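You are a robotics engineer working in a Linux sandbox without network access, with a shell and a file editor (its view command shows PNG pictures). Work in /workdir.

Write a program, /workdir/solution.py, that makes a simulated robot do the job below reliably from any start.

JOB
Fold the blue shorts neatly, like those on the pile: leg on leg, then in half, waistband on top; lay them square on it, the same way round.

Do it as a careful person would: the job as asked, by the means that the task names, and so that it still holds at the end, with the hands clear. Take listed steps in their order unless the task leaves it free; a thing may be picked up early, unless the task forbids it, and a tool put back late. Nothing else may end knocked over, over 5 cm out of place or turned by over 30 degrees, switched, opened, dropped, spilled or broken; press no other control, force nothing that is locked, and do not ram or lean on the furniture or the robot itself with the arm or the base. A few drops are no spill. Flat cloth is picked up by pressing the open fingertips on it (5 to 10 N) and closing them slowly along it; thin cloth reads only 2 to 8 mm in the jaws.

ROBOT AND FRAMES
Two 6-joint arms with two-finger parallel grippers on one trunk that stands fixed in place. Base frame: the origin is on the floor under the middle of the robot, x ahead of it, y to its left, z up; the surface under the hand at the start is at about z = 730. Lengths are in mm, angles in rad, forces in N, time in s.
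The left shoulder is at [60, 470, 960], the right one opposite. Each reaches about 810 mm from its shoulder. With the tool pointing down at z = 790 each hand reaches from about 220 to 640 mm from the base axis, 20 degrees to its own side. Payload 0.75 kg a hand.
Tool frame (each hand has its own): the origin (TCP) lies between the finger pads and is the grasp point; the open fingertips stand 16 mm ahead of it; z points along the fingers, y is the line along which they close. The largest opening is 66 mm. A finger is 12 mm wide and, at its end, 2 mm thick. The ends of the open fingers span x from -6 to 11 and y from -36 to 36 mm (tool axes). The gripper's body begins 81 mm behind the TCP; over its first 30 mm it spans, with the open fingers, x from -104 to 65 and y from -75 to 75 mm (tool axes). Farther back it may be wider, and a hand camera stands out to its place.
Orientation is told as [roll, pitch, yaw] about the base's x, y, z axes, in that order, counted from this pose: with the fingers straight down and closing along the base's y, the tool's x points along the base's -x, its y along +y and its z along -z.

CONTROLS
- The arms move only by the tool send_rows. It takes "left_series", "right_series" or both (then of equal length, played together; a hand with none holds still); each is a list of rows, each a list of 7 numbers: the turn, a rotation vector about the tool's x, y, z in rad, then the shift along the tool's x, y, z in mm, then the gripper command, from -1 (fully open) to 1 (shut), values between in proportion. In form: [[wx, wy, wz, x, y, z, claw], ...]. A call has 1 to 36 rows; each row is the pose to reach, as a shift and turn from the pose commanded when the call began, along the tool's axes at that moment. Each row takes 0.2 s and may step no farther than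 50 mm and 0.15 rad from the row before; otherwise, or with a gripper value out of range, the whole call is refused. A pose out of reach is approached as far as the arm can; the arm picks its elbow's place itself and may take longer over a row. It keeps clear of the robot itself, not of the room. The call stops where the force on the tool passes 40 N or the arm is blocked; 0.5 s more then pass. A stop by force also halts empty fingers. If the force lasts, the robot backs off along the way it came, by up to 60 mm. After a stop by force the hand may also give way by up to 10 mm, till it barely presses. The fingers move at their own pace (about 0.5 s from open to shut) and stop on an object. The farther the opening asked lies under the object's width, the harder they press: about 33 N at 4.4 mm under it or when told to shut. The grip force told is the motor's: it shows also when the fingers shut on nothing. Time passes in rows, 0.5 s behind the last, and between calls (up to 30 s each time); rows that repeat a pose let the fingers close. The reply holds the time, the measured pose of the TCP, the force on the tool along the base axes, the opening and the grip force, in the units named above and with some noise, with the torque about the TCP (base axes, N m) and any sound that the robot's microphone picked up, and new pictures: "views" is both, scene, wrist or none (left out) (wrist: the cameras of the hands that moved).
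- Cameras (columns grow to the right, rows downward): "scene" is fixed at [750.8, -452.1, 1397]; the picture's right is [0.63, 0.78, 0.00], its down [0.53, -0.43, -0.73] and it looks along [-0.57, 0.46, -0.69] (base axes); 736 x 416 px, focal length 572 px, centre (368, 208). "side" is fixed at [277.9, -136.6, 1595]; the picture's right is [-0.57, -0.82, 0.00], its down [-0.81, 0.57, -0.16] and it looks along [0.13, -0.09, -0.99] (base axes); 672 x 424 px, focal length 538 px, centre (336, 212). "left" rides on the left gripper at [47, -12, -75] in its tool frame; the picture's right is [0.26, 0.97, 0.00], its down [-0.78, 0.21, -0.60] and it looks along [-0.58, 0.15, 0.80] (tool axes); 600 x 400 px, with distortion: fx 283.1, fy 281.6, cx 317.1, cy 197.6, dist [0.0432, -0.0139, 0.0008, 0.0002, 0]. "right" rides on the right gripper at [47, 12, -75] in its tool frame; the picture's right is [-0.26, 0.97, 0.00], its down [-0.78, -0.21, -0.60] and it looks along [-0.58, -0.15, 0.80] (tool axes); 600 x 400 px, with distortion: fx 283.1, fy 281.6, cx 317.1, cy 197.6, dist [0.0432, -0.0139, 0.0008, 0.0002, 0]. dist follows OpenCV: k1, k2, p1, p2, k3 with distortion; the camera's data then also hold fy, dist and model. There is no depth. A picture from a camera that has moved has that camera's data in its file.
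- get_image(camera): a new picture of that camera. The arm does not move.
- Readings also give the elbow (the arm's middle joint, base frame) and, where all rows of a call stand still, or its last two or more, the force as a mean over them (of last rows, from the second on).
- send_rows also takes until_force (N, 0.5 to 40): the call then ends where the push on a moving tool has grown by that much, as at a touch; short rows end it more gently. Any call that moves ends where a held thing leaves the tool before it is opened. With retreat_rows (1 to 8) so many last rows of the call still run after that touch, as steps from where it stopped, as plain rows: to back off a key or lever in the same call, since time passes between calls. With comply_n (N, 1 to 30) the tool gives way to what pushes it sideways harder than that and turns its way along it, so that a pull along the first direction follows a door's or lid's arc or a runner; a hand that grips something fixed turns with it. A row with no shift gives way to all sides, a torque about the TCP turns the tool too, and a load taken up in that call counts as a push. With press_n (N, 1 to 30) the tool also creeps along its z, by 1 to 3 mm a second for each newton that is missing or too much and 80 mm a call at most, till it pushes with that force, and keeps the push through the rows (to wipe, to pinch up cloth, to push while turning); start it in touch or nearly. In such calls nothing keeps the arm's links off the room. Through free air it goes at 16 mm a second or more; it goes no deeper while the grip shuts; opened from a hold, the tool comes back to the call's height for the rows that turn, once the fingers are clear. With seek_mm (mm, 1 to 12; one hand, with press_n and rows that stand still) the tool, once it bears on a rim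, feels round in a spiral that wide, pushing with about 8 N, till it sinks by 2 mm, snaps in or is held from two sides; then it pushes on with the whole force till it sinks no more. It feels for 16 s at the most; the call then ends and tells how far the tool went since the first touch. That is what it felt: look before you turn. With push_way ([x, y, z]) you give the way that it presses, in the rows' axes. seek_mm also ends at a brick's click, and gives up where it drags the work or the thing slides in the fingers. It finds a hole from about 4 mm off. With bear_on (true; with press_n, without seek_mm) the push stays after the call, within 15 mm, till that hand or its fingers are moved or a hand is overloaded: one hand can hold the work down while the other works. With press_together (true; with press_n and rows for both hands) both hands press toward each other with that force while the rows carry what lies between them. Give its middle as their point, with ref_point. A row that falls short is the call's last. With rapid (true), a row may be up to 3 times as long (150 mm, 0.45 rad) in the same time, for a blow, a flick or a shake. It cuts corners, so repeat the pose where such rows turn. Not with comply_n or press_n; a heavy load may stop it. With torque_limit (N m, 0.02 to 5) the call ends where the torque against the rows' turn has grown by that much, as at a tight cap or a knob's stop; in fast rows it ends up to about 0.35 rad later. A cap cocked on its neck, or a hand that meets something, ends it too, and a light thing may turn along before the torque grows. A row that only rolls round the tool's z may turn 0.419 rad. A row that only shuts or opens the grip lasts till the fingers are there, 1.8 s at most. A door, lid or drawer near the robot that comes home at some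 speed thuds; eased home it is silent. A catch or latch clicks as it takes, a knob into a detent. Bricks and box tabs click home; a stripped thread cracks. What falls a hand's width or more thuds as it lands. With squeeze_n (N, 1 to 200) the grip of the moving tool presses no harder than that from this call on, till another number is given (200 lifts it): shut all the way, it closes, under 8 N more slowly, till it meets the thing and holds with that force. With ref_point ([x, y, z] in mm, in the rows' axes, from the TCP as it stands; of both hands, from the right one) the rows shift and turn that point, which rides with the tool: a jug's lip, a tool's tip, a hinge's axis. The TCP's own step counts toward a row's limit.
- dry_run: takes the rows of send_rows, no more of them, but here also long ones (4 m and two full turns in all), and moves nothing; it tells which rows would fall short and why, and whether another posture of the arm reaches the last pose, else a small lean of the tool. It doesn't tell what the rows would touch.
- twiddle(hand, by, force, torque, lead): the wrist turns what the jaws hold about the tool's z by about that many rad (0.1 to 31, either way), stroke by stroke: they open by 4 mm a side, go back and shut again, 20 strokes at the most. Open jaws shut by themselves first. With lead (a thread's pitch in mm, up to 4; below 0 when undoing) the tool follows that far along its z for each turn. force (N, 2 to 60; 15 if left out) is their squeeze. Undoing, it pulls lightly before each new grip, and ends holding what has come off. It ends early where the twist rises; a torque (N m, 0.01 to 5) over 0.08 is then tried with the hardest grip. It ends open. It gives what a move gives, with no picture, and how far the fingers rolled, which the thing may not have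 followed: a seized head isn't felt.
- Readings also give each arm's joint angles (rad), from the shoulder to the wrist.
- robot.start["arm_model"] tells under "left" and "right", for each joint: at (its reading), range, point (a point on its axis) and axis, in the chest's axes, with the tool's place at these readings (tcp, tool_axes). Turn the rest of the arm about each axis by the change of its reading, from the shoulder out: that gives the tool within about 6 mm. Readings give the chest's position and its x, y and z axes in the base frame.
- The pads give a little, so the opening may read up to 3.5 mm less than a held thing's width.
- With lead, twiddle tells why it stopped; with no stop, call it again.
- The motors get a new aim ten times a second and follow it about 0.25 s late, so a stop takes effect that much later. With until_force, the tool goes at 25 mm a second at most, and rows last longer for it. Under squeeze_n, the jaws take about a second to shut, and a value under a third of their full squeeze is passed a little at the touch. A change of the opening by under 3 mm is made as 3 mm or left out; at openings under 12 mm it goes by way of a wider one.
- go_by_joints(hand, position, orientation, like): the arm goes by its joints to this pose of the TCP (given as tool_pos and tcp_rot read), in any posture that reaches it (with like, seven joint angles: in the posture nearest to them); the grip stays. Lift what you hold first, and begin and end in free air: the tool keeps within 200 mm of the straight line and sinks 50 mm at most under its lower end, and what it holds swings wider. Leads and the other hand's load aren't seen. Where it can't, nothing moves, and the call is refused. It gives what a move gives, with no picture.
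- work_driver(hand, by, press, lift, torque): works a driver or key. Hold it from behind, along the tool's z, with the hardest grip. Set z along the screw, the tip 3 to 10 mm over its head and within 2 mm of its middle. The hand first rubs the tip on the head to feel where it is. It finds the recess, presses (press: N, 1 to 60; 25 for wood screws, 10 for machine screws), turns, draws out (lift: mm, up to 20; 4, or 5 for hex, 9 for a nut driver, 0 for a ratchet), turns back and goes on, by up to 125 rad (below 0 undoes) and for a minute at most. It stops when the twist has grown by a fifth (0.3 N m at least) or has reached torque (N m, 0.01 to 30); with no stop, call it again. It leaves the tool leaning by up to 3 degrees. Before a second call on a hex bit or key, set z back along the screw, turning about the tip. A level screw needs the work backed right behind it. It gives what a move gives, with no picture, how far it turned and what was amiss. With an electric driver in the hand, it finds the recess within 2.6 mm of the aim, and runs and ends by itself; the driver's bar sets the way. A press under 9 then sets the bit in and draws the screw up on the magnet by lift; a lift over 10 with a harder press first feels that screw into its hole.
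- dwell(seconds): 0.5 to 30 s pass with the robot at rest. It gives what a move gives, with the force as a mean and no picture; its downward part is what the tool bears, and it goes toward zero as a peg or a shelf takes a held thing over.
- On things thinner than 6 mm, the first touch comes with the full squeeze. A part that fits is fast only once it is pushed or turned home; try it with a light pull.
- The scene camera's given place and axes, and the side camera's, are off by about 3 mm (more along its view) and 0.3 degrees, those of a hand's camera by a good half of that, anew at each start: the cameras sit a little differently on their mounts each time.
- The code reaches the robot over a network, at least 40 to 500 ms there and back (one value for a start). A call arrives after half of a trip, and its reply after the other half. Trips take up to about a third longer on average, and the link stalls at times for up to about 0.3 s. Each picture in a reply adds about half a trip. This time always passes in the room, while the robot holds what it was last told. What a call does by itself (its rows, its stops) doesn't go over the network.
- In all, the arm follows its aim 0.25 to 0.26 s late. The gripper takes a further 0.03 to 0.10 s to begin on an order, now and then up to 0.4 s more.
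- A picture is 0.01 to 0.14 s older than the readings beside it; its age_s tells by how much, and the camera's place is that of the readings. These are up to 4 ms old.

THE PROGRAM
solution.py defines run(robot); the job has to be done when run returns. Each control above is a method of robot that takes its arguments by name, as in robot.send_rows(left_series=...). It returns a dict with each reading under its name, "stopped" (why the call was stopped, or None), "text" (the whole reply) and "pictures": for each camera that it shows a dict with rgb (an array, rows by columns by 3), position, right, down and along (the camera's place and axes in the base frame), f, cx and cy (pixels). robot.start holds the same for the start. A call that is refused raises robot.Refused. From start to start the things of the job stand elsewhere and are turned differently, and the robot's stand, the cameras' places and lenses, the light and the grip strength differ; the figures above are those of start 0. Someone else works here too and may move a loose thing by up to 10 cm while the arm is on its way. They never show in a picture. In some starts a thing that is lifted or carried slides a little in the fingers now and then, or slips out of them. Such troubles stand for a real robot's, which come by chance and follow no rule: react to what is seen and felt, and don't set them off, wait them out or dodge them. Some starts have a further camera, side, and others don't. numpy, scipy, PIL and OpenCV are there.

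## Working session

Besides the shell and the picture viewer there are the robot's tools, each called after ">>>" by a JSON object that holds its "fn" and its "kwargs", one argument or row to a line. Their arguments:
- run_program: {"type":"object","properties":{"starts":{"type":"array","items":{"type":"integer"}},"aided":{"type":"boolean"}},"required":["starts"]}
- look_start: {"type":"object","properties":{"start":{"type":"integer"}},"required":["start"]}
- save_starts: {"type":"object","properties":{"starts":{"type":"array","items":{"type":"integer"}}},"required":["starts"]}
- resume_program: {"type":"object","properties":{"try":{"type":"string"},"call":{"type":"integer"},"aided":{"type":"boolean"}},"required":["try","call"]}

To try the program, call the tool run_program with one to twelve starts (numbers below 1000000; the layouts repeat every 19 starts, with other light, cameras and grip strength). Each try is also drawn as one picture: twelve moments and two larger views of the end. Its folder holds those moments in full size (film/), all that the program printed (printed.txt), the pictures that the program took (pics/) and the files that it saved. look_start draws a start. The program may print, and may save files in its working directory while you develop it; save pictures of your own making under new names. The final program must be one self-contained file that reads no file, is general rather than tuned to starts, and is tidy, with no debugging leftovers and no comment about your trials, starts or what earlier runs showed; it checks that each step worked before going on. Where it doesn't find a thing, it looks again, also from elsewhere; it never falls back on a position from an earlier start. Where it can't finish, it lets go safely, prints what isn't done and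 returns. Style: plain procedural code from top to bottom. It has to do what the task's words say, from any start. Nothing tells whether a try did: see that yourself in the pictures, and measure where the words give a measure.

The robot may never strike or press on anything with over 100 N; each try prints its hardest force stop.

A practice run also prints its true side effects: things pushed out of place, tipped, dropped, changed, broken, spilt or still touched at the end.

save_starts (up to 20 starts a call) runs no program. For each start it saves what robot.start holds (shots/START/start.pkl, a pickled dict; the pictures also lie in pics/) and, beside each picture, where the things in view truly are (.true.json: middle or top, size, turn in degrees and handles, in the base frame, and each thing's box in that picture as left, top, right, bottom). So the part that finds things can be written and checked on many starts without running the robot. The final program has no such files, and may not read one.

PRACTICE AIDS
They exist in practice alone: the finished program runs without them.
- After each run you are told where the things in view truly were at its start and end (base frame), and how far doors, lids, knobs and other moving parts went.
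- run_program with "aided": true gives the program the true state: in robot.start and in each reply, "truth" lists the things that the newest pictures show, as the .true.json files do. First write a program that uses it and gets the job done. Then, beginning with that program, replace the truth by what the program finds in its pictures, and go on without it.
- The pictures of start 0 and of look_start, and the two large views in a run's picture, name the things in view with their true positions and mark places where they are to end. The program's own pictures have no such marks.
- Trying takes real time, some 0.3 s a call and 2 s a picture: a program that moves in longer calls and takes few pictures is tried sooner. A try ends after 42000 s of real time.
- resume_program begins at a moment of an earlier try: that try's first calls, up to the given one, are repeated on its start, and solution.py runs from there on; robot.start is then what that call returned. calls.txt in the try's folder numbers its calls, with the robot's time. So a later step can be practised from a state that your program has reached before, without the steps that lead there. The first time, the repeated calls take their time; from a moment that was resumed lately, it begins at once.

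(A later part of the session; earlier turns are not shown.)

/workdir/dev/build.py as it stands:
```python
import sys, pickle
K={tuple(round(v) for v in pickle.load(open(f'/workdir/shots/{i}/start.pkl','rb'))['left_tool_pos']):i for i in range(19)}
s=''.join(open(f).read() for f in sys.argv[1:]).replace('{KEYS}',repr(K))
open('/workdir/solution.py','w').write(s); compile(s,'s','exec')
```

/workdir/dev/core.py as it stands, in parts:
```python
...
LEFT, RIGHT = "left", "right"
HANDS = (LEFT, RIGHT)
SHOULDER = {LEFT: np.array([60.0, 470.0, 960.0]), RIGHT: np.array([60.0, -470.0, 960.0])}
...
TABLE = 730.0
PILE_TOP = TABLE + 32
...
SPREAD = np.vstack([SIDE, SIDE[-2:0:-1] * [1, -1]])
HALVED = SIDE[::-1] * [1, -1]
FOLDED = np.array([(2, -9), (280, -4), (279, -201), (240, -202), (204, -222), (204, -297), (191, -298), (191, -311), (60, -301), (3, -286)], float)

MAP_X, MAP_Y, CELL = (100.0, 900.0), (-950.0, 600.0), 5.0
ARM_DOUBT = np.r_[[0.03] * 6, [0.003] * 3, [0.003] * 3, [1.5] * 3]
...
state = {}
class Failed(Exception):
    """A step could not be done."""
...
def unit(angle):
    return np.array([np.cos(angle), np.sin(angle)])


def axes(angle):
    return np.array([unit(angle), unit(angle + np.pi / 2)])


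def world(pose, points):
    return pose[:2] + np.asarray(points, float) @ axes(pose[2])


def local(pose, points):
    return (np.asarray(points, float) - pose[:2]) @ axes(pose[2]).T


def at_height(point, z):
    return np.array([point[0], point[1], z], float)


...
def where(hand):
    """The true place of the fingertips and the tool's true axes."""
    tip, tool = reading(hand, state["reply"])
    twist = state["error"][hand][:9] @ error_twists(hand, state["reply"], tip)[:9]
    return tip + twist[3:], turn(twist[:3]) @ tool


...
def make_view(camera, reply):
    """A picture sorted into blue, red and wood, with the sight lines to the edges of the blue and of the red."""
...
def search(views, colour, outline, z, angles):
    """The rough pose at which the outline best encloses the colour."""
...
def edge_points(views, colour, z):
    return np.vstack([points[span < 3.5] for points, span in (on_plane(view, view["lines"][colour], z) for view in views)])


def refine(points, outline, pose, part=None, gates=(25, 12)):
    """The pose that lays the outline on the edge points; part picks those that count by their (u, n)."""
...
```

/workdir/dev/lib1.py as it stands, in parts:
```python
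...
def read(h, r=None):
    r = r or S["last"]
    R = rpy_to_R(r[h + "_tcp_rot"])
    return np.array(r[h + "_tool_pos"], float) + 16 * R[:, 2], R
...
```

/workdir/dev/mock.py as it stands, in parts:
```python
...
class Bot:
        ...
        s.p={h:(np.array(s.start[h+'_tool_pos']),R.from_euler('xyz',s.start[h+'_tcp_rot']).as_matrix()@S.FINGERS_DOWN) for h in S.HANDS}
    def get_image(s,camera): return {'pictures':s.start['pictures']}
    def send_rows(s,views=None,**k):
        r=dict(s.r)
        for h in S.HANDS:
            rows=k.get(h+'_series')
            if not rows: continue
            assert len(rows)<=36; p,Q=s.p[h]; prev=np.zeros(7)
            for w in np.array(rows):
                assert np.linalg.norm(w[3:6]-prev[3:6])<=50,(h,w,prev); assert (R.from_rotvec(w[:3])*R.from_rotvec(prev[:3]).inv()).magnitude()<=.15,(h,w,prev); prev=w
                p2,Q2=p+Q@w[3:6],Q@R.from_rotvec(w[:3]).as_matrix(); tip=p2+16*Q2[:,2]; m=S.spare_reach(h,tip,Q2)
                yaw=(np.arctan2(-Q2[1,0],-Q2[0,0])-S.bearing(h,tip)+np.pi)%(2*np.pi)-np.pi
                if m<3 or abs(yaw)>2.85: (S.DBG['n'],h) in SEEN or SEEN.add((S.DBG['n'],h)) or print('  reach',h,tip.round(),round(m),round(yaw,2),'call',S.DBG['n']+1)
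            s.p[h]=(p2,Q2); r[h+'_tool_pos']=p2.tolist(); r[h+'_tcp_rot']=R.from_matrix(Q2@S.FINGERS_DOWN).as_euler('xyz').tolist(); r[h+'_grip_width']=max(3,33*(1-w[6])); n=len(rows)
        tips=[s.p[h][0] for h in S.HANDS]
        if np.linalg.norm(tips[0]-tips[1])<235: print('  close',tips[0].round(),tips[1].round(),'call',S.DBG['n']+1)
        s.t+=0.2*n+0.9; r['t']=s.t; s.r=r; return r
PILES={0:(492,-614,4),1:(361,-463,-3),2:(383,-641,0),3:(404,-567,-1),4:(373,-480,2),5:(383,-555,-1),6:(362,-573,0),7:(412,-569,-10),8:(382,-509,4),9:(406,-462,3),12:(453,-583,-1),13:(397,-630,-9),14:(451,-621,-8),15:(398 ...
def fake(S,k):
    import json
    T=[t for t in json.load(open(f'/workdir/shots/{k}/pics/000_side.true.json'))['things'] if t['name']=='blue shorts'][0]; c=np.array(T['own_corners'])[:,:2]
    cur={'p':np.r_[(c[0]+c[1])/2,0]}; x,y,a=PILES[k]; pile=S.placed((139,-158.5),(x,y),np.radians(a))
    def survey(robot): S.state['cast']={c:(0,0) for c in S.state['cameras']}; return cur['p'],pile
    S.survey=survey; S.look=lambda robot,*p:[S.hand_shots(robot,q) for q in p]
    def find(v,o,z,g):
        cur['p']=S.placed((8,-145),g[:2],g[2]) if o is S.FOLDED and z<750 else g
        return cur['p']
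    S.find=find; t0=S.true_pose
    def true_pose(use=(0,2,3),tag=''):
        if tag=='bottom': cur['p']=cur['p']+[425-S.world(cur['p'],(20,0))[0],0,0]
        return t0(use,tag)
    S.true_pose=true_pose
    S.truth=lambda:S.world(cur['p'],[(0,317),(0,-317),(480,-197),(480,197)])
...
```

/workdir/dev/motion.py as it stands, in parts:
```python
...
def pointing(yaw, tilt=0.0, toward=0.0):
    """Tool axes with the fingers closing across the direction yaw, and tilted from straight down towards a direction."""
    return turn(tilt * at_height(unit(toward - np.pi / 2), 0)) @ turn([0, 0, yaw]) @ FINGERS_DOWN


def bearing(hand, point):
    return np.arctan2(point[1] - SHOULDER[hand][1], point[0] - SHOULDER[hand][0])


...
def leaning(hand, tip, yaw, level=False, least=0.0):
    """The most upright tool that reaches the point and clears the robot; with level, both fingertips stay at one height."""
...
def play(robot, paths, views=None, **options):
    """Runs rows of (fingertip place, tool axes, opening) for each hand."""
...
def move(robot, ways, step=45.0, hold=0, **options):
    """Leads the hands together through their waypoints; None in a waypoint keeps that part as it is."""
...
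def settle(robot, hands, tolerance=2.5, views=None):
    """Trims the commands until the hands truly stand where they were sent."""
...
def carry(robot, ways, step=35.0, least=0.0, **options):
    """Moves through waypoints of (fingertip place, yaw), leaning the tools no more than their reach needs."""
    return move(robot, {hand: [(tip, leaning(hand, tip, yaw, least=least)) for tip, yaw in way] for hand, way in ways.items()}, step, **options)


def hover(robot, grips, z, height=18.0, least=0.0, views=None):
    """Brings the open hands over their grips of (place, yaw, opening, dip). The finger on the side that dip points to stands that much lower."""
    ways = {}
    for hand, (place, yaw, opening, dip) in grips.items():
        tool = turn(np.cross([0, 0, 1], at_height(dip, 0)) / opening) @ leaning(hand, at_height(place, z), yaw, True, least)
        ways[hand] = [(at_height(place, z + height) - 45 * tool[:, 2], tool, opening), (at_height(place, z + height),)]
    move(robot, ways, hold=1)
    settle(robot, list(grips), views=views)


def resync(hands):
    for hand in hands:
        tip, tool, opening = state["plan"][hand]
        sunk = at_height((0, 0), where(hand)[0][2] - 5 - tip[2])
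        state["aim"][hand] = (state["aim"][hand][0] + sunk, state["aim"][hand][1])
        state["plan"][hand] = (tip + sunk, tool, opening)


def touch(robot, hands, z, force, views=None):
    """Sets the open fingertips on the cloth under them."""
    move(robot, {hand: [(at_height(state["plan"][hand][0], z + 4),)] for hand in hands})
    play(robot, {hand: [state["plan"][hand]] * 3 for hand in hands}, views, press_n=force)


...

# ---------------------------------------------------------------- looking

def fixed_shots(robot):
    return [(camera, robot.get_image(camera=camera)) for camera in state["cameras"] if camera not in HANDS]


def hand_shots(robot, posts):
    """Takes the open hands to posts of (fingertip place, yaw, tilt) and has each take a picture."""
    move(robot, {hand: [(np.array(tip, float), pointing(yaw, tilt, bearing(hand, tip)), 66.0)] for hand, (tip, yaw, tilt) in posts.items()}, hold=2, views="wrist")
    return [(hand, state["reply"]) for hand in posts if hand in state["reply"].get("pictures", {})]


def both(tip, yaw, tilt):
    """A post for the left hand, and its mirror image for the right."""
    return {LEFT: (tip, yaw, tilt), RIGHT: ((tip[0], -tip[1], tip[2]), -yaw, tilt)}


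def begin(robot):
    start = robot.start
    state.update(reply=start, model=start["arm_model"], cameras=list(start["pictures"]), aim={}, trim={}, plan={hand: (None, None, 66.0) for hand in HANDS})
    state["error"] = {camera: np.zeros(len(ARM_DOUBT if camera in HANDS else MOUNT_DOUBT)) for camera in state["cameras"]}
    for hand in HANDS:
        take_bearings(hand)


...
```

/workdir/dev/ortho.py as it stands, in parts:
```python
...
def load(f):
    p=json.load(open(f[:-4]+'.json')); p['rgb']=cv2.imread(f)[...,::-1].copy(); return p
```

View /workdir/pics/s2.png

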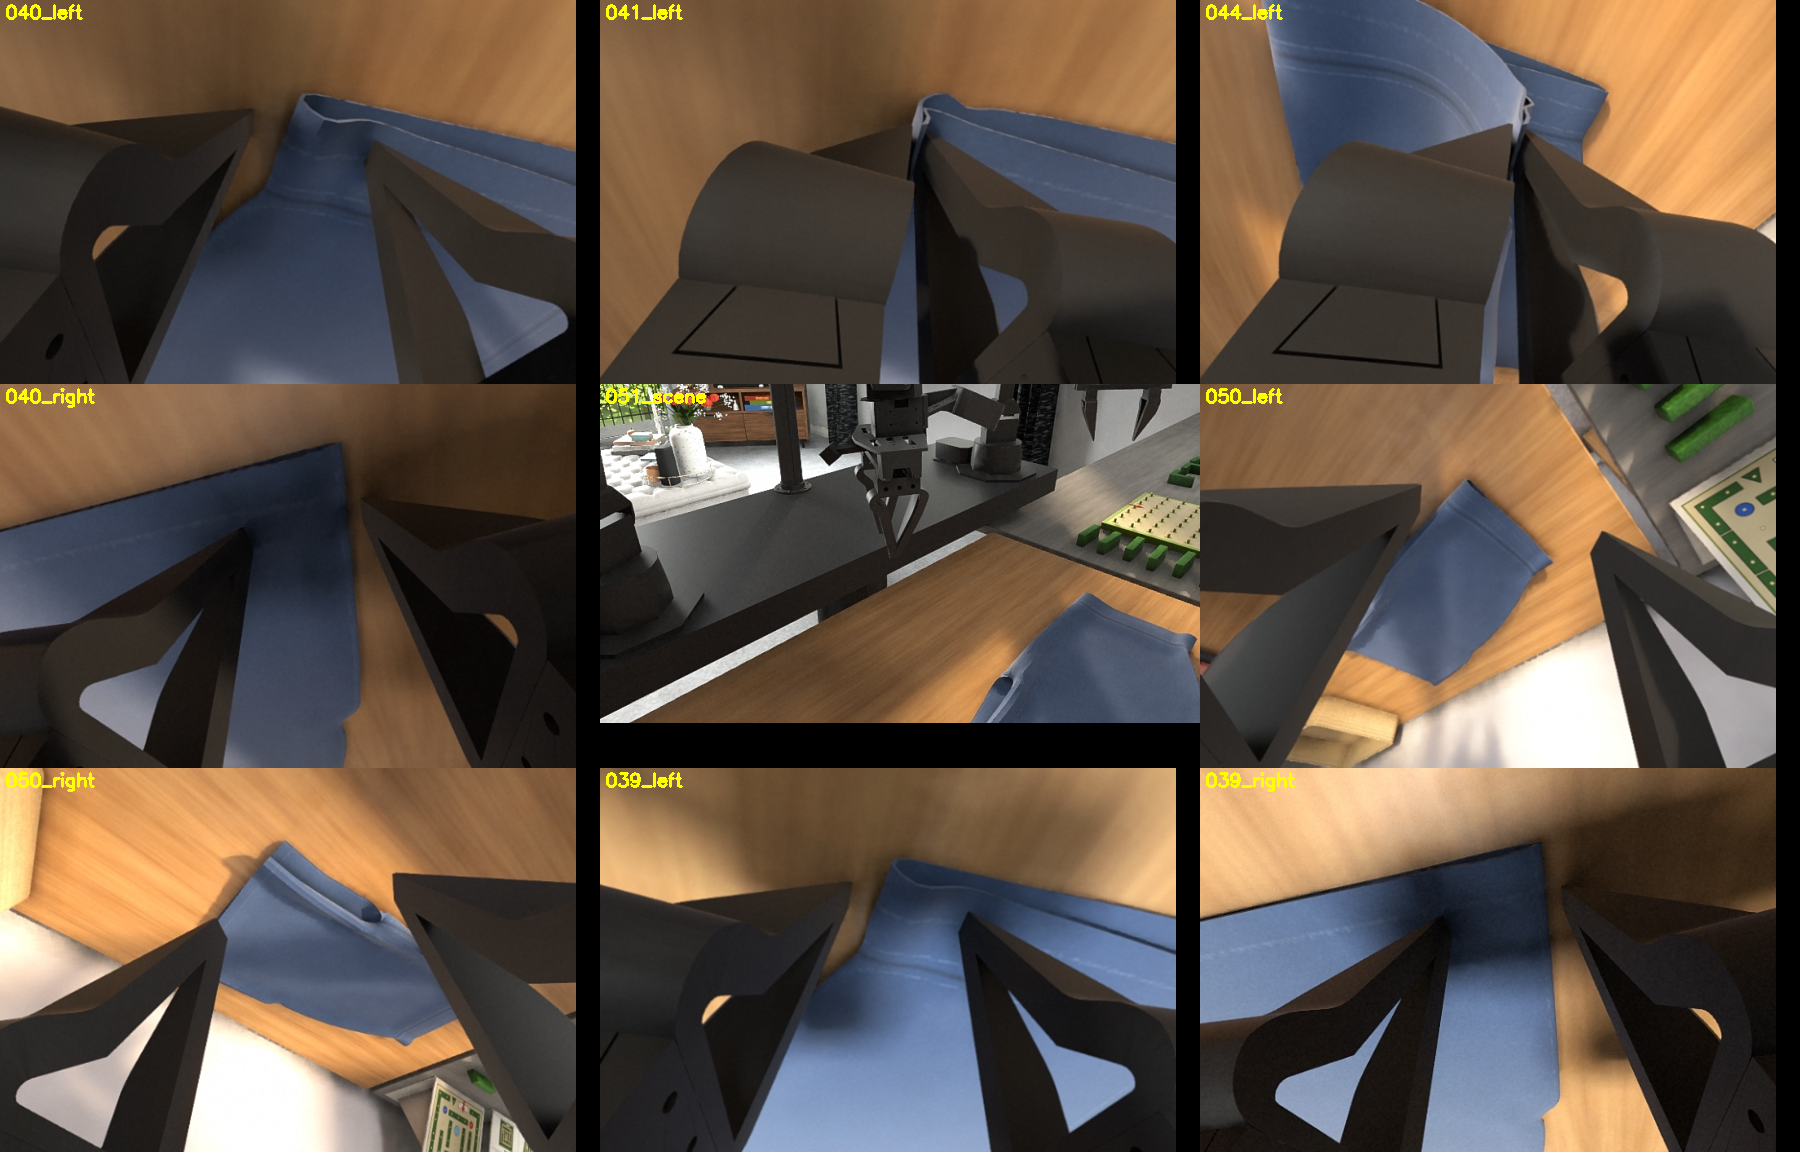

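```bash
cd /workdir; cat > dev/dbg.py <<'E'


import time, pickle, sys, base64, zlib
DBG = {"n": 0, "t0": time.time(), "V": {}}
V = DBG["V"]
np.set_printoptions(suppress=True, precision=1, linewidth=200)
def P(*a):
    with open("log.txt", "a") as f: print(*a, file=f)
class Spy:
    def __init__(s, robot): s.r, s.start, s.Refused = robot, robot.start, robot.Refused
    def __getattr__(s, name):
        def call(**k):
            r = getattr(s.r, name)(**k); DBG["n"] += 1
            if r.get("pictures"):
                d = {a: b for a, b in r.items() if a != "pictures"}; d["pictures"] = {c: {a: b for a, b in p.items() if a != "rgb"} for c, p in r["pictures"].items()}
                with open("replies.pkl", "ab") as f: pickle.dump((DBG["n"], DBG.get("stage"), d), f)
            return r
        return call
def note(hands):
    r = state["reply"]; names = []; f = sys._getframe(2)
    while f and f.f_code.co_name != "run": names.append(f.f_code.co_name); f = f.f_back
    s = f"[{DBG['n']}] {'<'.join(n for n in names if n not in ('move', 'carry'))[:30]} t={r['t']:.1f} real={time.time()-DBG['t0']:.0f}" + (f" STOP={r['stopped']}" if r["stopped"] else "")
    for h in hands:
        p, R = where(h); c = state["plan"][h]
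        s += f" | {h[0]} {p.round().astype(int)} d={(p-c[0]).round().astype(int)} tilt={np.degrees(np.arccos(-R[2,2])):.0f} roll={np.degrees(R[2,1]):.1f} Fz={r[h+'_force'][2]} w={r[h+'_grip_width']}/{r[h+'_gripper_force']:.0f}"
    for t in (r.get("truth") or []):
        if t.get("name") == "blue shorts":
            k = f"{np.array(t['own_corners']).astype(int).tolist()} neck {np.array(t['neck']).astype(int)} top {t['top_z']}"
        elif "folded" in t.get("name", ""): k = f"{t['centre']} {t['yaw'] + 90}"
        else: continue
        if k != DBG.get(t["name"]): s += "\n      T " + t["name"][:11] + " " + k
        DBG[t["name"]] = k
    ex = " | ".join(l for l in r["text"].split("\n") if not l.startswith(("left_", "right_", "chest", "t:")) and "joints allow" not in l)
    if ex: s += "\n      TEXT " + ex[:400]
    P(s)
def snap(robot):
    if "side" in state["cameras"]: robot.get_image(camera="side")
def truth():
    t = [t for t in state['reply'].get('truth') or [] if t['name'] == 'blue shorts']
    return np.array(t[0]['own_corners'])[:, :2] if t else np.full((4, 2), np.nan)
CORNERS = np.array([(0, 317), (0, -317), (480, -197), (480, 197)], float)
def true_pose(use=(1, 2), tag=""):
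    c = truth(); use = list(use); a, b = CORNERS[use] - CORNERS[use].mean(0), c[use] - c[use].mean(0)
    angle = np.arctan2((a[:, 0] * b[:, 1] - a[:, 1] * b[:, 0]).sum(), (a * b).sum())
    pose = np.r_[c[use].mean(0) - CORNERS[use].mean(0) @ axes(angle), angle]
    P("POSE", tag, pose * [1, 1, 57.3], "rest", (local(pose, c) - CORNERS).round().tolist())
    return pose
def report(tag, pose):
    P("SEEN", tag, None if pose is None else (pose * [1, 1, 57.3], "corners", local(pose, truth()).round().tolist()))
def keep(name, **k):
    P("KEEP", name, "after call", DBG["n"]); DBG["stage"] = name
    pickle.dump(({a: b for a, b in state.items() if a != "reply"}, k, DBG["n"], state["reply"]["t"], {a: b for a, b in state["reply"].items() if a != "pictures"}), open(name + ".pkl", "wb"))
KEY = {KEYS}
def which(robot): return KEY.get(tuple(round(v) for v in robot.start["left_tool_pos"]), -1)
E
python - <<'E'
import re
s=open('/workdir/dev/motion.py').read()
a=s.index('def touch('); b=s.index('# ---------------------------------------------------------------- looking')
s=s[:a]+'''def touch(robot, hands, z, force):
    """Sets the open fingertips on the cloth under them, pressing on until each hand feels it."""
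    rows = {hand: [(at_height(state["plan"][hand][0], z + up), *state["plan"][hand][1:]) for up in (11, 6, 6, 6, 6, 6)] for hand in hands}
    for attempt in range(4):
        play(robot, rows, press_n=force)
        rows = {hand: path[-3:] for hand, path in rows.items() if state["reply"][hand + "_force"][2] < min(force, 5.5)}
        if not rows:
            return


def shut(robot, hands, force, pace=99.0, views=None):
    """Shuts the pressed fingertips along the cloth, by pace millimetres a row."""
    paths = {}
    for hand in hands:
        tip, tool, opening = state["plan"][hand]
        paths[hand] = [(tip + [0.15 * (-1) ** row, 0, 0], tool, gap) for row, gap in enumerate(np.arange(opening - pace, 12, -pace))] + [(tip, tool, 0.0)]
    play(robot, paths, views, press_n=force)
    resync(hands)


def release(robot, hands, opening=30.0, sweep=(0.0, 0.0), rises=(2, 4, 6, 20, 50, 85), views=None):
    """Opens the fingers while they rise and sweep aside."""
    shares = np.linspace(0, 1, len(rises) + 1)[1:] ** 0.6
    plans = {hand: state["plan"][hand] for hand in hands}
    play(robot, {hand: [(tip + at_height(share * np.array(sweep), up), tool, opening) for share, up in zip(shares, rises)] for hand, (tip, tool, _) in plans.items()}, views=views)


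'''+s[b:]
s=s.replace('''def hover(robot, grips, z, height=18.0, least=0.0, views=None):''','''def hover(robot, grips, z, height=18.0, least=0.0, views=None):''').replace('''    move(robot, ways, hold=1)
    settle(robot, list(grips), views=views)''','''    move(robot, ways, hold=2 if views else 1, views=views)
    if not views:
        settle(robot, list(grips))''')
open('/workdir/dev/motion.py','w').write(s)
E
cat > dev/f7.py <<'E'


def look(robot, *posts):
    shots = [shot for post in posts for shot in hand_shots(robot, post)]
    return [make_view(*shot) for shot in shots + fixed_shots(robot)]


def last_views():
    return [make_view(camera, state["reply"]) for camera in state["reply"].get("pictures", {})]


def placed(spot, place, angle):
    return np.r_[np.array(place, float) - np.array(spot, float) @ axes(angle), angle]


def find(views, colour, outline, z, guess):
    found = search(views, colour, outline, z, guess[2] + np.arange(-0.4, 0.41, 0.04))
    found = None if found is None else refine(edge_points(views, colour, z), outline, found)
    if found is None:
        raise Failed("lost")
    return found


def swing(start, end, count):
    """Poses on the way from one pose to another, turning about the one point that stays in place."""
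    angle = end[2] - start[2]
    pivot = np.linalg.solve(np.eye(2) - axes(angle).T, end[:2] - start[:2] @ axes(angle))
    return [np.r_[pivot + (start[:2] - pivot) @ axes(angle * share), start[2] + angle * share] for share in np.linspace(0, 1, count)]


def glide(start, end, middle, count):
    """Poses on the way from one pose to another, with the middle going straight."""
    return [placed(middle, (1 - share) * world(start, middle) + share * world(end, middle), (1 - share) * start[2] + share * end[2]) for share in np.linspace(0, 1, count)]


def clear_of(pile, outline, pose, gap):
    """The pose, moved to the left as far as is needed to leave a gap to the pile."""
    return pose + [0, max(world(pile, FOLDED)[:, 1].max() + gap - world(pose, outline)[:, 1].min(), 0), 0]


def slide(robot, poses, spots, z, force=5, stretch=6.0):
    """Presses both hands on the cloth and slides it through the poses."""
    yaws = {}
    for hand in HANDS:
        farthest = max(poses, key=lambda pose: np.linalg.norm(world(pose, spots[hand]) - SHOULDER[hand][:2]))
        yaws[hand] = bearing(hand, world(farthest, spots[hand])) - farthest[2]
        spots[hand] = spots[hand] - max(np.linalg.norm(world(farthest, spots[hand]) - SHOULDER[hand][:2]) - 705, 0) * unit(yaws[hand])
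    hover(robot, {hand: (world(poses[0], spots[hand]), poses[0][2] + yaws[hand], 50.0, np.zeros(2)) for hand in HANDS}, z, 22)
    touch(robot, HANDS, z, force)
    ways = {hand: [] for hand in HANDS}
    for index, pose in enumerate(poses[1:]):
        for hand, other in (HANDS, HANDS[::-1]):
            apart = np.subtract(spots[hand], spots[other])
            tip = at_height(world(pose, spots[hand] + apart / np.linalg.norm(apart) * stretch / 2 * min(1, (index + 1) / 3)), z + 6)
            ways[hand].append((tip, leaning(hand, tip, pose[2] + yaws[hand], True)))
    move(robot, ways, 30, press_n=force)
    resync(HANDS)
    release(robot, HANDS, 50.0)


def grip_edges(robot, edges, z, force, pace):
    """Pinches edges given as (point, outward direction, yaw, opening, beside, dip): the outer finger lands beside the edge."""
    grips = {hand: (point - (opening / 2 - beside) * unit(outward), yaw, opening, dip * unit(outward)) for hand, (point, outward, yaw, opening, beside, dip) in edges.items()}
    hover(robot, grips, z, 24, views="wrist")
    for view in last_views():
        hand = view["camera"]
        across, along = local(np.r_[edges[hand][0], edges[hand][1]], edge_points([view], "blue", z)).T
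        seen = across[(np.abs(along) < 14) & (np.abs(across) < 30)]
        P("edge", hand, len(seen), np.percentile(seen, [10, 50, 90]) if len(seen) else "")
        if len(seen) > 4:
            state["plan"][hand] = (state["plan"][hand][0] + at_height(np.median(seen) * unit(edges[hand][1]), 0), *state["plan"][hand][1:])
    settle(robot, list(edges), 2.0)
    touch(robot, list(edges), z, force)
    shut(robot, list(edges), force, pace, views="wrist")


def turn_spread(robot, shorts, pile):
    room = shorts[1] + 165
    for (x, y, angle), left, right in (((615, 105, 44), (410, 105), (140, -185)), ((577, -40, 93), (140, 255), (112, -120))):
        goal = clear_of(pile, SPREAD, placed((240, 0), (x, min(y, room)), np.radians(angle)), 25)
        poses = swing(shorts, goal, 9)
        slide(robot, poses[:2] + [clear_of(pile, SPREAD, pose, 12) for pose in poses[2:]], {LEFT: left, RIGHT: right}, TABLE + 2, stretch=8)
        shorts = find(look(robot, both((440, 280, 1020), -1.0, 0.1)), "blue", SPREAD, TABLE + 3, goal)
        P("goal", goal * [1, 1, 57.3]); report("turned", shorts)
    return shorts


def lower_half(guess):
    """The pose of the half that lies on the table, from its edges that the lifted half doesn't hide."""
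    points = edge_points(last_views(), "blue", TABLE + 3)
    seen = refine(points, HALVED, guess, lambda u, n: n < -150, (35, 12))
    report("lower half", seen)
    return true_pose((1, 2), "bottom")


def fold_over(robot, shorts):
    yaws, corners = {LEFT: -np.pi, RIGHT: 0.0}, {LEFT: (458, 198), RIGHT: (28, 315)}
    bite, missing = {}, HANDS
    for opening, beside in (V["corner"], (40, 9), (46, 9)):
        dips = {hand: 1.5 if world(shorts, corners[hand])[0] > 238 else -3.0 for hand in missing}
        grip_edges(robot, {hand: (world(shorts, corners[hand]), shorts[2] + np.pi / 2, shorts[2] + yaws[hand], float(opening), beside, dips[hand]) for hand in missing}, TABLE + 2, 7, V["corner_pace"])
        bite.update({hand: opening - beside for hand in missing})
        missing = [hand for hand in missing if state["reply"][hand + "_grip_width"] < 1]
        if not missing:
            break
        release(robot, missing, 40.0, rises=(2, 4, 20, 40))
    else:
        raise Failed("missed")
    keep("gripped", shorts=shorts, bite=bite)
    free = {hand: corners[hand][1] - bite[hand] for hand in HANDS}

    def go(pose, *stations, hold=1, views=None):
        ways = {RIGHT: [], LEFT: []}
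        for station in stations:
            hem, waist = (np.array(part) + (free[hand] - length) * np.array(part) / np.hypot(*part) for hand, part, length in ((RIGHT, station[:2], 294), (LEFT, station[2:], 177)))
            half = np.sqrt(430 ** 2 + (free[RIGHT] - free[LEFT]) ** 2 - ((hem - waist) ** 2).sum()) / 2 + V["taut"]
            for hand, u, (n, up) in ((RIGHT, 243 - half, hem), (LEFT, 243 + half, waist)):
                ways[hand].append((at_height(world(pose, (u, n)), TABLE + up), pose[2] + yaws[hand]))
        carry(robot, ways, 35, hold=hold, views=views)

    goal = placed((240, 0), (V["crease"], world(shorts, (240, 0))[1]), (shorts[2] + np.pi / 2) / 2)
    lead = V["crease"] - 250
    go(goal, (lead, 135, lead - 85, 80), (195, 255, 102, 160), (110, 280, 58, 180), hold=2, views="both"); snap(robot)
    pose = lower_half(goal)
    go(pose, (10, 282, 5, 175), (-40, 260, -26, 156), (-120, 203, -70, 120), (-200, 128, -118, 78), hold=2, views="both"); snap(robot)
    pose = lower_half(pose)
    go(pose, (-255, 62, -148, 42), (-V["land"], 15, 117 - V["land"], 15)); settle(robot, HANDS, 4)
    release(robot, HANDS, 30.0, -V["sweep"] * unit(pose[2] + np.pi / 2), V["rises"])
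    halved = find(look(robot, both((400, 280, 1020), -1.0, 0.1)), "blue", HALVED, TABLE + 4, pose)
    report("halved", halved)
    return halved


def turn_halved(robot, halved, pile):
    poses = glide(halved, np.array([228.0, 245.0, 0.0]), (225, -135), 10)
    slide(robot, poses[:1] + [clear_of(pile, HALVED, pose, 12) for pose in poses[1:]], {LEFT: (390, -75), RIGHT: (95, -150)}, TABLE + 5, 5, 8)
    halved = find(look(robot, {LEFT: ((380, 330, 1020), -0.6, 0.1), RIGHT: ((380, -120, 1020), 0.9, 0.2)}), "blue", HALVED, TABLE + 4, poses[-1])
    report("turned back", halved)
    return halved


def look_at_pile(robot, pile):
    x, y = world(pile, MIDDLE)
    return look(robot, {RIGHT: ((max(x - 130, 290), y - 40, 1080), 0.0, 0.0)})


def fetch_pile(robot, pile, halved):
    home = find(look_at_pile(robot, pile), "red", FOLDED, 749, pile)
    P("home", world(home, MIDDLE), home[2] * 57.3)
    corners = world(home, FOLDED)
    shift = np.array([248 - corners[:, 0].min(), min(-112, world(halved, HALVED)[:, 1].min() - 20) - corners[:, 1].max()])
    start = world(home, MIDDLE)
    hover(robot, {RIGHT: (start, home[2] + V["fetch_yaw"], 66.0, np.zeros(2))}, PILE_TOP)
    touch(robot, [RIGHT], PILE_TOP, 8)
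    move(robot, {RIGHT: [(at_height(start + share * shift, PILE_TOP + 6),) for share in ((min(0.6, 0.6 * (shift[0] < 0)), 0.6), (1, 1))]}, 25, hold=1, press_n=8)
    resync([RIGHT])
    release(robot, [RIGHT], 66.0)
    goal = home + np.r_[shift, 0]
    pile = find(look_at_pile(robot, goal), "red", FOLDED, 749, goal)
    P("fetched", world(pile, MIDDLE), pile[2] * 57.3, "goal", world(goal, MIDDLE))
    return home, pile


def grip_fold_line(robot, halved):
    got, missing = {}, HANDS
    for kind, opening, inset, dip, force, pace in V["grips"]:
        spots = {LEFT: (V["line"], 0), RIGHT: (V["line"], -286)}
        P("GRIP", missing, kind, opening, inset, dip, force, pace)
        if kind == "edge":
            yaws = {hand: 0.0 for hand in HANDS}
            grip_edges(robot, {hand: (world(halved, spots[hand]), halved[2] + (np.pi / 2 if hand == LEFT else -np.pi / 2), halved[2], float(opening), inset, dip) for hand in missing}, TABLE + 5, force, pace)
        else:
            yaws = {LEFT: -kind, RIGHT: kind}
            hover(robot, {hand: (world(halved, np.add(spots[hand], (0, -inset - 6 if hand == LEFT else inset))), halved[2] + yaws[hand], float(opening), np.zeros(2)) for hand in missing}, TABLE + 5, 24)
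            touch(robot, missing, TABLE + 5, force)
            shut(robot, missing, force, pace, views="wrist")
        got.update({hand: (yaws[hand], 6 if kind == "edge" else opening / 2 * np.sin(kind)) for hand in missing})
        missing = [hand for hand in missing if state["reply"][hand + "_grip_width"] < (4.6 if kind != "edge" else 2.0 if hand == LEFT else 3.0)]
        if not missing:
            return got
        release(robot, missing, 44.0, rises=(2, 4, 20, 40), views="wrist")
    raise Failed("no grip on the fold line")


def fold_half(robot, halved, pile):
    got = grip_fold_line(robot, halved); keep("held", halved=halved, pile=pile, got=got)
    tips = {hand: local(halved, where(hand)[0][:2]) for hand in HANDS}
    P("tips", tips)
    reach = {hand: 480 - tips[hand][0] - got[hand][1] for hand in HANDS}
    side = {LEFT: tips[LEFT][1] + V["spread"], RIGHT: tips[RIGHT][1] - V["spread"]}

    def go(*stations, views="both"):
        """Each station is a pose of the fold line and the height of the hands, partly in millimetres and partly in lengths of the hanging cloth."""
        carry(robot, {hand: [(at_height(world(pose, (-back * reach[hand], side[hand])), z + up * reach[hand]), pose[2] + got[hand][0]) for pose, back, z, up in stations] for hand in HANDS}, 35, hold=1, views=views); snap(robot)

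    first = np.r_[world(halved, (V["line"], 0)), halved[2]]
    far = np.r_[world(pile, (277, -10)), pile[2]]
    go((first, 0, TABLE + 50, 0), (first, 0, TABLE + 140, 0))
    go((first, 0, PILE_TOP + 30, 1), (first + [0, 0.6, 0.6] * (far - first), 0, PILE_TOP + 30, 1), (far, 0, PILE_TOP + 24, 1))
    settle(robot, HANDS, 4)
    go((far, 0.03, PILE_TOP + 2, 1), (far, 0.33, PILE_TOP, 0.74), (far, 0.62, PILE_TOP, 0.47))
    go((far, 0.85, PILE_TOP + 4, 0.22), (far, 0.98, PILE_TOP + 20, 0), views=None)
    settle(robot, HANDS, 4)
    release(robot, HANDS, 36.0, -22 * unit(pile[2]) * (got[RIGHT][0] != 0), (3, 6, 10, 25, 55, 85), views="both")
    views = look(robot, {LEFT: ((380, 30, 1040), -1.1, 0.25), RIGHT: ((300, -330, 1080), 0.2, 0.0)})
    report("pile", pile)
    report("packet", refine(edge_points(views, "blue", PILE_TOP + 8), FOLDED, pile, gates=(40, 15)))


def return_pile(robot, pile, home):
    du, dn = local(pile, world(home, MIDDLE)) - MIDDLE
    spot = np.array([np.clip(MIDDLE[0] + 158 * du / dn, 70, 210), 4.0])

    def pusher(pose, gap, z):
        return at_height(world(pose, spot + [0, gap]), z), pointing(pose[2] + V["push_yaw"], V["push_tilt"], pose[2] - np.pi / 2), 66.0

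    move(robot, {RIGHT: [pusher(pile, 22, 900), pusher(pile, 26, TABLE + 12)]}, hold=1)
    state["plan"][RIGHT] = pusher(pile, 22, TABLE + 7)
    settle(robot, [RIGHT], 2.0, views="wrist")
    move(robot, {RIGHT: [pusher(pose, 0, TABLE + 7) for pose in glide(pile, home, MIDDLE, 6)]}, 25, hold=1, views="wrist")
    move(robot, {RIGHT: [pusher(home, 30, TABLE + 20), pusher(home, 50, 900)]})
    views = look_at_pile(robot, home)
    report("home", home)
    report("end", refine(edge_points(views, "blue", PILE_TOP + 8), FOLDED, home, gates=(40, 15)))
E
sed -i 's/^MAP_X, MAP_Y/MIDDLE = np.array([139.0, -158.5])\n\nMAP_X, MAP_Y/' dev/core.py
cat > dev/e13.py <<'E'


H = np.pi / 2
BASE = dict(corner=(30, 9), corner_pace=99, taut=3, crease=375, land=277, sweep=0, rises=(2, 4, 6, 20, 50, 85), fetch_yaw=H, line=200, spread=3, push_yaw=H, push_tilt=0.48,
            grips=[("edge", 56, 10, 4, 9, 8), ("edge", 64, 12, 5, 10, 8)])
LOW = (0, 0, 0, 0, 2, 20, 50, 85)
VARIANTS = {0: dict(grips=[(H, 56, 25, 0, 8, 5), ("edge", 50, 10, 4, 9, 8), ("edge", 64, 12, 5, 10, 8)]),
            4: dict(corner=(26, 8), corner_pace=5, fetch_yaw=0, grips=[(H, 66, 20, 0, 11, 4), ("edge", 44, 9, 4, 9, 6), ("edge", 60, 12, 5, 10, 8)]),
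            3: dict(corner=(34, 9), sweep=50, rises=LOW, taut=6),
            15: dict(corner=(30, 13), corner_pace=5, push_tilt=0.35, grips=[("edge", 44, 9, 4, 9, 6), ("edge", 60, 12, 5, 10, 8)]),
            8: dict(corner=(36, 14), sweep=35, rises=LOW, fetch_yaw=0, grips=[(H, 46, 10, 0, 7, 4), ("edge", 64, 10, 4, 9, 99), ("edge", 60, 12, 5, 10, 8)]),
            14: dict(corner=(24, 9), taut=0, grips=[(0.9, 60, 12, 0, 9, 6), ("edge", 56, 10, 4, 9, 8), ("edge", 64, 12, 5, 10, 8)])}


def run(robot):
    k = which(robot); V.update(BASE); V.update(VARIANTS[k]); P(VARIANTS[k]); robot = Spy(robot); begin(robot)
    try:
        shorts, pile = survey(robot); keep("surveyed", shorts=shorts, pile=pile)
        turned = turn_spread(robot, shorts, pile); keep("turned", turned=turned, pile=pile)
        halved = fold_over(robot, turned); keep("halved", halved=halved, pile=pile)
        halved = turn_halved(robot, halved, pile); keep("back", halved=halved, pile=pile)
        home, pile = fetch_pile(robot, pile, halved); keep("fetched", halved=halved, pile=pile, home=home)
        try:
            fold_half(robot, halved, pile); keep("laid", pile=pile, home=home)
        except Failed as why:
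            P("FAILED", why); release(robot, HANDS, 44.0); look(robot, both((340, 300, 1040), -0.5, 0.0))
        return_pile(robot, pile, home)
    except Failed as why:
        P("FAILED", why)
E
python - <<'E'
s=open('/workdir/dev/mock.py').read()
a=s.index('def fake(')
s=s[:a]+'''def fake(S,k):
    import json
    T=[t for t in json.load(open(f'/workdir/shots/{k}/pics/000_side.true.json'))['things'] if t['name']=='blue shorts'][0]; c=np.array(T['own_corners'])[:,:2]
    cur={'p':np.r_[(c[0]+c[1])/2,0]}; x,y,a=PILES[k]; pile=S.placed((139,-158.5),(x,y),np.radians(a))
    def survey(robot): S.state['cast']={c:(0,0) for c in S.state['cameras']}; return cur['p'],pile
    S.survey=survey; S.look=lambda robot,*p:[S.hand_shots(robot,q) for q in p]
    S.find=lambda v,c,o,z,g:g; S.lower_half=lambda g,*a:g; S.last_views=lambda:[]; S.refine=lambda p,o,g,*a,**k:g; S.edge_points=lambda *a:None
    S.truth=lambda:S.world(cur['p'],[(0,317),(0,-317),(480,-197),(480,197)])
k=int(sys.argv[1]); fake(S,k); b=Bot(k); S.run(b); print(k,'ok',round(b.t),S.DBG['n'],[l for l in open('log.txt') if 'FAILED' in l])
'''
s=s.replace("r[h+'_grip_width']=max(3,33*(1-w[6]))","r[h+'_grip_width']=max(6,33*(1-w[6])); r[h+'_force']=[0,0,9]").replace("return {'pictures':s.start['pictures']}","return {}")
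open('/workdir/dev/mock.py','w').write(s)
E
python dev/build.py dev/core.py dev/motion.py dev/dbg.py dev/f7.py dev/e13.py; for k in 0 4 3 15 8 14; do python dev/mock.py $k; done; cut -c1-190 /tmp/log.txt | grep -v "  T " | sed -n 20,90p
```

```text
  close [428. 214. 780.] [428. -16. 780.] call 33
  close [428. 214. 762.] [428. -16. 762.] call 34
  close [428. 214. 762.] [428. -16. 762.] call 35
0 ok 129 51 []
  reach right [402. -86. 905.] -2 0.76 call 46
  reach right [402. -87. 736.] 2 0.76 call 48
4 ok 126 51 []
  reach right [ 668. -250.  750.] 2 1.26 call 20
  reach right [ 666. -253.  859.] -3 1.19 call 21
3 ok 129 51 []
15 ok 132 52 []
  reach right [ 672. -247.  750.] 1 1.26 call 19
8 ok 124 50 []
  reach left [ 534. -140. 1049.] -5 -0.26 call 38
  reach left [ 548. -165. 1026.] -8 -0.37 call 40
14 ok 127 51 []
[13] touch<grip_edges<fold_over t=36.5 real=0 | l [371 167 743] d=[0 0 5] tilt=4 roll=3.6 Fz=9 w=24.0/0 | r [ 277 -268  739] d=[0 0 1] tilt=4 roll=-3.6 Fz=9 w=24.0/0
[14] shut<grip_edges<fold_over t=37.6 real=0 | l [371 167 743] d=[0 0 5] tilt=4 roll=3.6 Fz=9 w=6/0 | r [ 277 -268  739] d=[0 0 1] tilt=4 roll=-3.6 Fz=9 w=6/0
KEEP gripped after call 14
[15] go<fold_over t=41.1 real=0 | r [ 268 -255 1021] d=[0 0 5] tilt=0 roll=0.0 Fz=9 w=6/0 | l [309 177 921] d=[0 0 5] tilt=0 roll=-0.0 Fz=9 w=6/0
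[17] go<fold_over t=44.8 real=0 | r [ 586 -249  866] d=[0 0 5] tilt=0 roll=0.0 Fz=9 w=6/0 | l [492 184 816] d=[0 0 5] tilt=0 roll=-0.0 Fz=9 w=6/0
[19] go<fold_over t=46.9 real=1 | r [ 663 -245  750] d=[0 0 5] tilt=17 roll=-15.5 Fz=9 w=6/0 | l [535 182 751] d=[0 0 5] tilt=0 roll=-0.0 Fz=9 w=6/0
[20] release<fold_over t=49.0 real=1 | l [535 182 836] d=[0 0 5] tilt=0 roll=-0.0 Fz=9 w=30.0/0 | r [ 663 -245  835] d=[0 0 5] tilt=17 roll=-15.5 Fz=9 w=30.0/0
[21] hand_shots<<lambda><fold_over t=51.9 real=1 | l [ 400  280 1025] d=[0 0 5] tilt=6 roll=2.7 Fz=9 w=66.0/0 | r [ 400 -280 1025] d=[0 0 5] tilt=6 roll=-2.7 Fz=9 w=66.0/0
SEEN halved (array([ 381.3, -279.9,   91.5]), 'corners', [[551.0, 107.0], [-82.0, 124.0], [25.0, -359.0], [419.0, -369.0]])
KEEP halved after call 21
[22] hover<slide<turn_halved t=56.4 real=1 | l [446 112 762] d=[0 0 5] tilt=0 roll=0.0 Fz=9 w=50.0/0 | r [ 529 -181  762] d=[0 0 5] tilt=0 roll=0.0 Fz=9 w=50.0/0
[23] touch<slide<turn_halved t=58.5 real=1 | l [446 112 746] d=[0 0 5] tilt=0 roll=0.0 Fz=9 w=50.0/0 | r [ 529 -181  746] d=[0 0 5] tilt=0 roll=0.0 Fz=9 w=50.0/0
[24] slide<turn_halved t=63.0 real=1 | l [622 171 746] d=[0 0 5] tilt=15 roll=-0.0 Fz=9 w=50.0/0 | r [319  94 746] d=[0 0 5] tilt=10 roll=0.0 Fz=9 w=50.0/0
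[25] release<slide<turn_halved t=65.1 real=1 | l [622 171 831] d=[0 0 5] tilt=15 roll=-0.0 Fz=9 w=50.0/0 | r [319  94 831] d=[0 0 5] tilt=10 roll=0.0 Fz=9 w=50.0/0
[26] hand_shots<<lambda><turn_halve t=68.0 real=1 | l [ 380  330 1025] d=[0 0 5] tilt=6 roll=1.1 Fz=9 w=66.0/0 | r [ 380 -120 1025] d=[0 0 5] tilt=11 roll=-0.8 Fz=9 w=66.0/0
SEEN turned back (array([228., 245.,   0.]), 'corners', [[32.0, 24.0], [32.0, -610.0], [512.0, -490.0], [512.0, -96.0]])
KEEP back after call 26
[27] hand_shots<<lambda><look_at_pi t=71.9 real=1 | r [ 321 -661 1085] d=[0 0 5] tilt=0 roll=0.0 Fz=9 w=66.0/0
home [ 451. -621.] -8.000589291142006
[28] hover<fetch_pile t=75.4 real=1 | r [ 451 -621  785] d=[0 0 5] tilt=0 roll=0.0 Fz=9 w=66.0/0
[29] touch<fetch_pile t=77.5 real=1 | r [ 451 -621  773] d=[0 0 5] tilt=0 roll=0.0 Fz=9 w=66.0/0
[30] fetch_pile t=81.6 real=1 | r [ 400 -279  773] d=[0 0 5] tilt=0 roll=0.0 Fz=9 w=66.0/0
[31] release<fetch_pile t=83.7 real=1 | r [ 400 -279  858] d=[0 0 5] tilt=0 roll=0.0 Fz=9 w=66.0/0
[32] hand_shots<<lambda><look_at_pi t=87.2 real=1 | r [ 290 -319 1085] d=[0 0 5] tilt=0 roll=0.0 Fz=9 w=66.0/0
fetched [ 400.4 -279.1] -8.000589291142006 goal [ 400.4 -279.1]
KEEP fetched after call 32
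GRIP ('left', 'right') 0.9 60 12 0 9 6
[33] hover<grip_fold_line<fold_half t=90.5 real=1 | l [428 227 764] d=[0 0 5] tilt=0 roll=-0.0 Fz=9 w=60.0/0 | r [428 -29 764] d=[0 0 5] tilt=nan roll=0.0 Fz=9 w=60.0/0
[34] touch<grip_fold_line<fold_half t=92.6 real=1 | l [428 227 746] d=[0 0 5] tilt=0 roll=-0.0 Fz=9 w=60.0/0 | r [428 -29 746] d=[0 0 5] tilt=nan roll=0.0 Fz=9 w=60.0/0
[35] shut<grip_fold_line<fold_half t=95.1 real=1 | l [428 227 746] d=[0 0 5] tilt=0 roll=-0.0 Fz=9 w=6/0 | r [428 -29 746] d=[0 0 5] tilt=nan roll=0.0 Fz=9 w=6/0
KEEP held after call 35
tips {'left': array([200., -18.]), 'right': array([ 200., -274.])}
[36] go<fold_half t=97.2 real=1 | l [428 230 875] d=[0 0 5] tilt=0 roll=-0.0 Fz=9 w=6/0 | r [428 -32 875] d=[0 0 5] tilt=0 roll=0.0 Fz=9 w=6/0
[38] go<fold_half t=102.1 real=1 | l [ 556 -166 1048] d=[0 0 5] tilt=71 roll=7.1 Fz=9 w=6/0 | r [ 519 -426 1048] d=[0 0 5] tilt=0 roll=0.0 Fz=9 w=6/0
[40] go<fold_half t=104.6 real=1 | l [ 398 -144  888] d=[0 0 5] tilt=34 roll=-0.9 Fz=9 w=6/0 | r [ 362 -403  888] d=[0 0 5] tilt=0 roll=0.0 Fz=9 w=6/0
[42] go<fold_half t=106.7 real=1 | l [ 307 -131  787] d=[0 0 5] tilt=17 roll=-2.4 Fz=9 w=6/0 | r [ 270 -391  787] d=[0 0 5] tilt=0 roll=0.0 Fz=9 w=6/0
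[44] release<fold_half t=108.8 real=1 | l [ 285 -128  872] d=[0 0 5] tilt=17 roll=-2.4 Fz=9 w=36.0/0 | r [ 248 -388  872] d=[0 0 5] tilt=0 roll=0.0 Fz=9 w=36.0/0
[45] hand_shots<<lambda><fold_half t=111.3 real=1 | l [ 380   30 1045] d=[0 0 5] tilt=14 roll=2.2 Fz=9 w=66.0/0 | r [ 300 -330 1085] d=[0 0 5] tilt=0 roll=0.0 Fz=9 w=66.0/0
SEEN pile (array([ 284.8, -102.8,   -8. ]), 'corners', [[-77.0, 364.0], [11.0, -264.0], [470.0, -78.0], [415.0, 312.0]])
SEEN packet (array([ 284.8, -102.8,   -8. ]), 'corners', [[-77.0, 364.0], [11.0, -264.0], [470.0, -78.0], [415.0, 312.0]])
KEEP laid after call 45
[46] return_pile t=115.2 real=1 | r [381 -86 747] d=[0 0 5] tilt=28 roll=0.0 Fz=9 w=66.0/0
[47] settle<return_pile t=116.5 real=1 | r [380 -93 735] d=[-1 -4 -2] tilt=28 roll=0.0 Fz=9 w=66.0/0
[48] settle<return_pile t=117.8 real=1 | r [380 -90 736] d=[ 0  0 -1] tilt=28 roll=0.0 Fz=9 w=66.0/0
[49] return_pile t=122.1 real=1 | r [ 427 -454  736] d=[ 0  0 -1] tilt=28 roll=0.0 Fz=9 w=66.0/0
[50] return_pile t=124.0 real=1 | r [ 434 -404  899] d=[ 0  0 -1] tilt=28 roll=0.0 Fz=9 w=66.0/0
[51] hand_shots<<lambda><look_at_pi t=127.5 real=1 | r [ 321 -661 1079] d=[ 0  0 -1] tilt=0 roll=-0.0 Fz=9 w=66.0/0
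SEEN home (array([ 335.4, -444.7,   -8. ]), 'corners', [[-174.0, 696.0], [-86.0, 68.0], [372.0, 253.0], [318.0, 644.0]])
SEEN end (array([ 335.4, -444.7,   -8. ]), 'corners', [[-174.0, 696.0], [-86.0, 68.0], [372.0, 253.0], [318.0, 644.0]])
```

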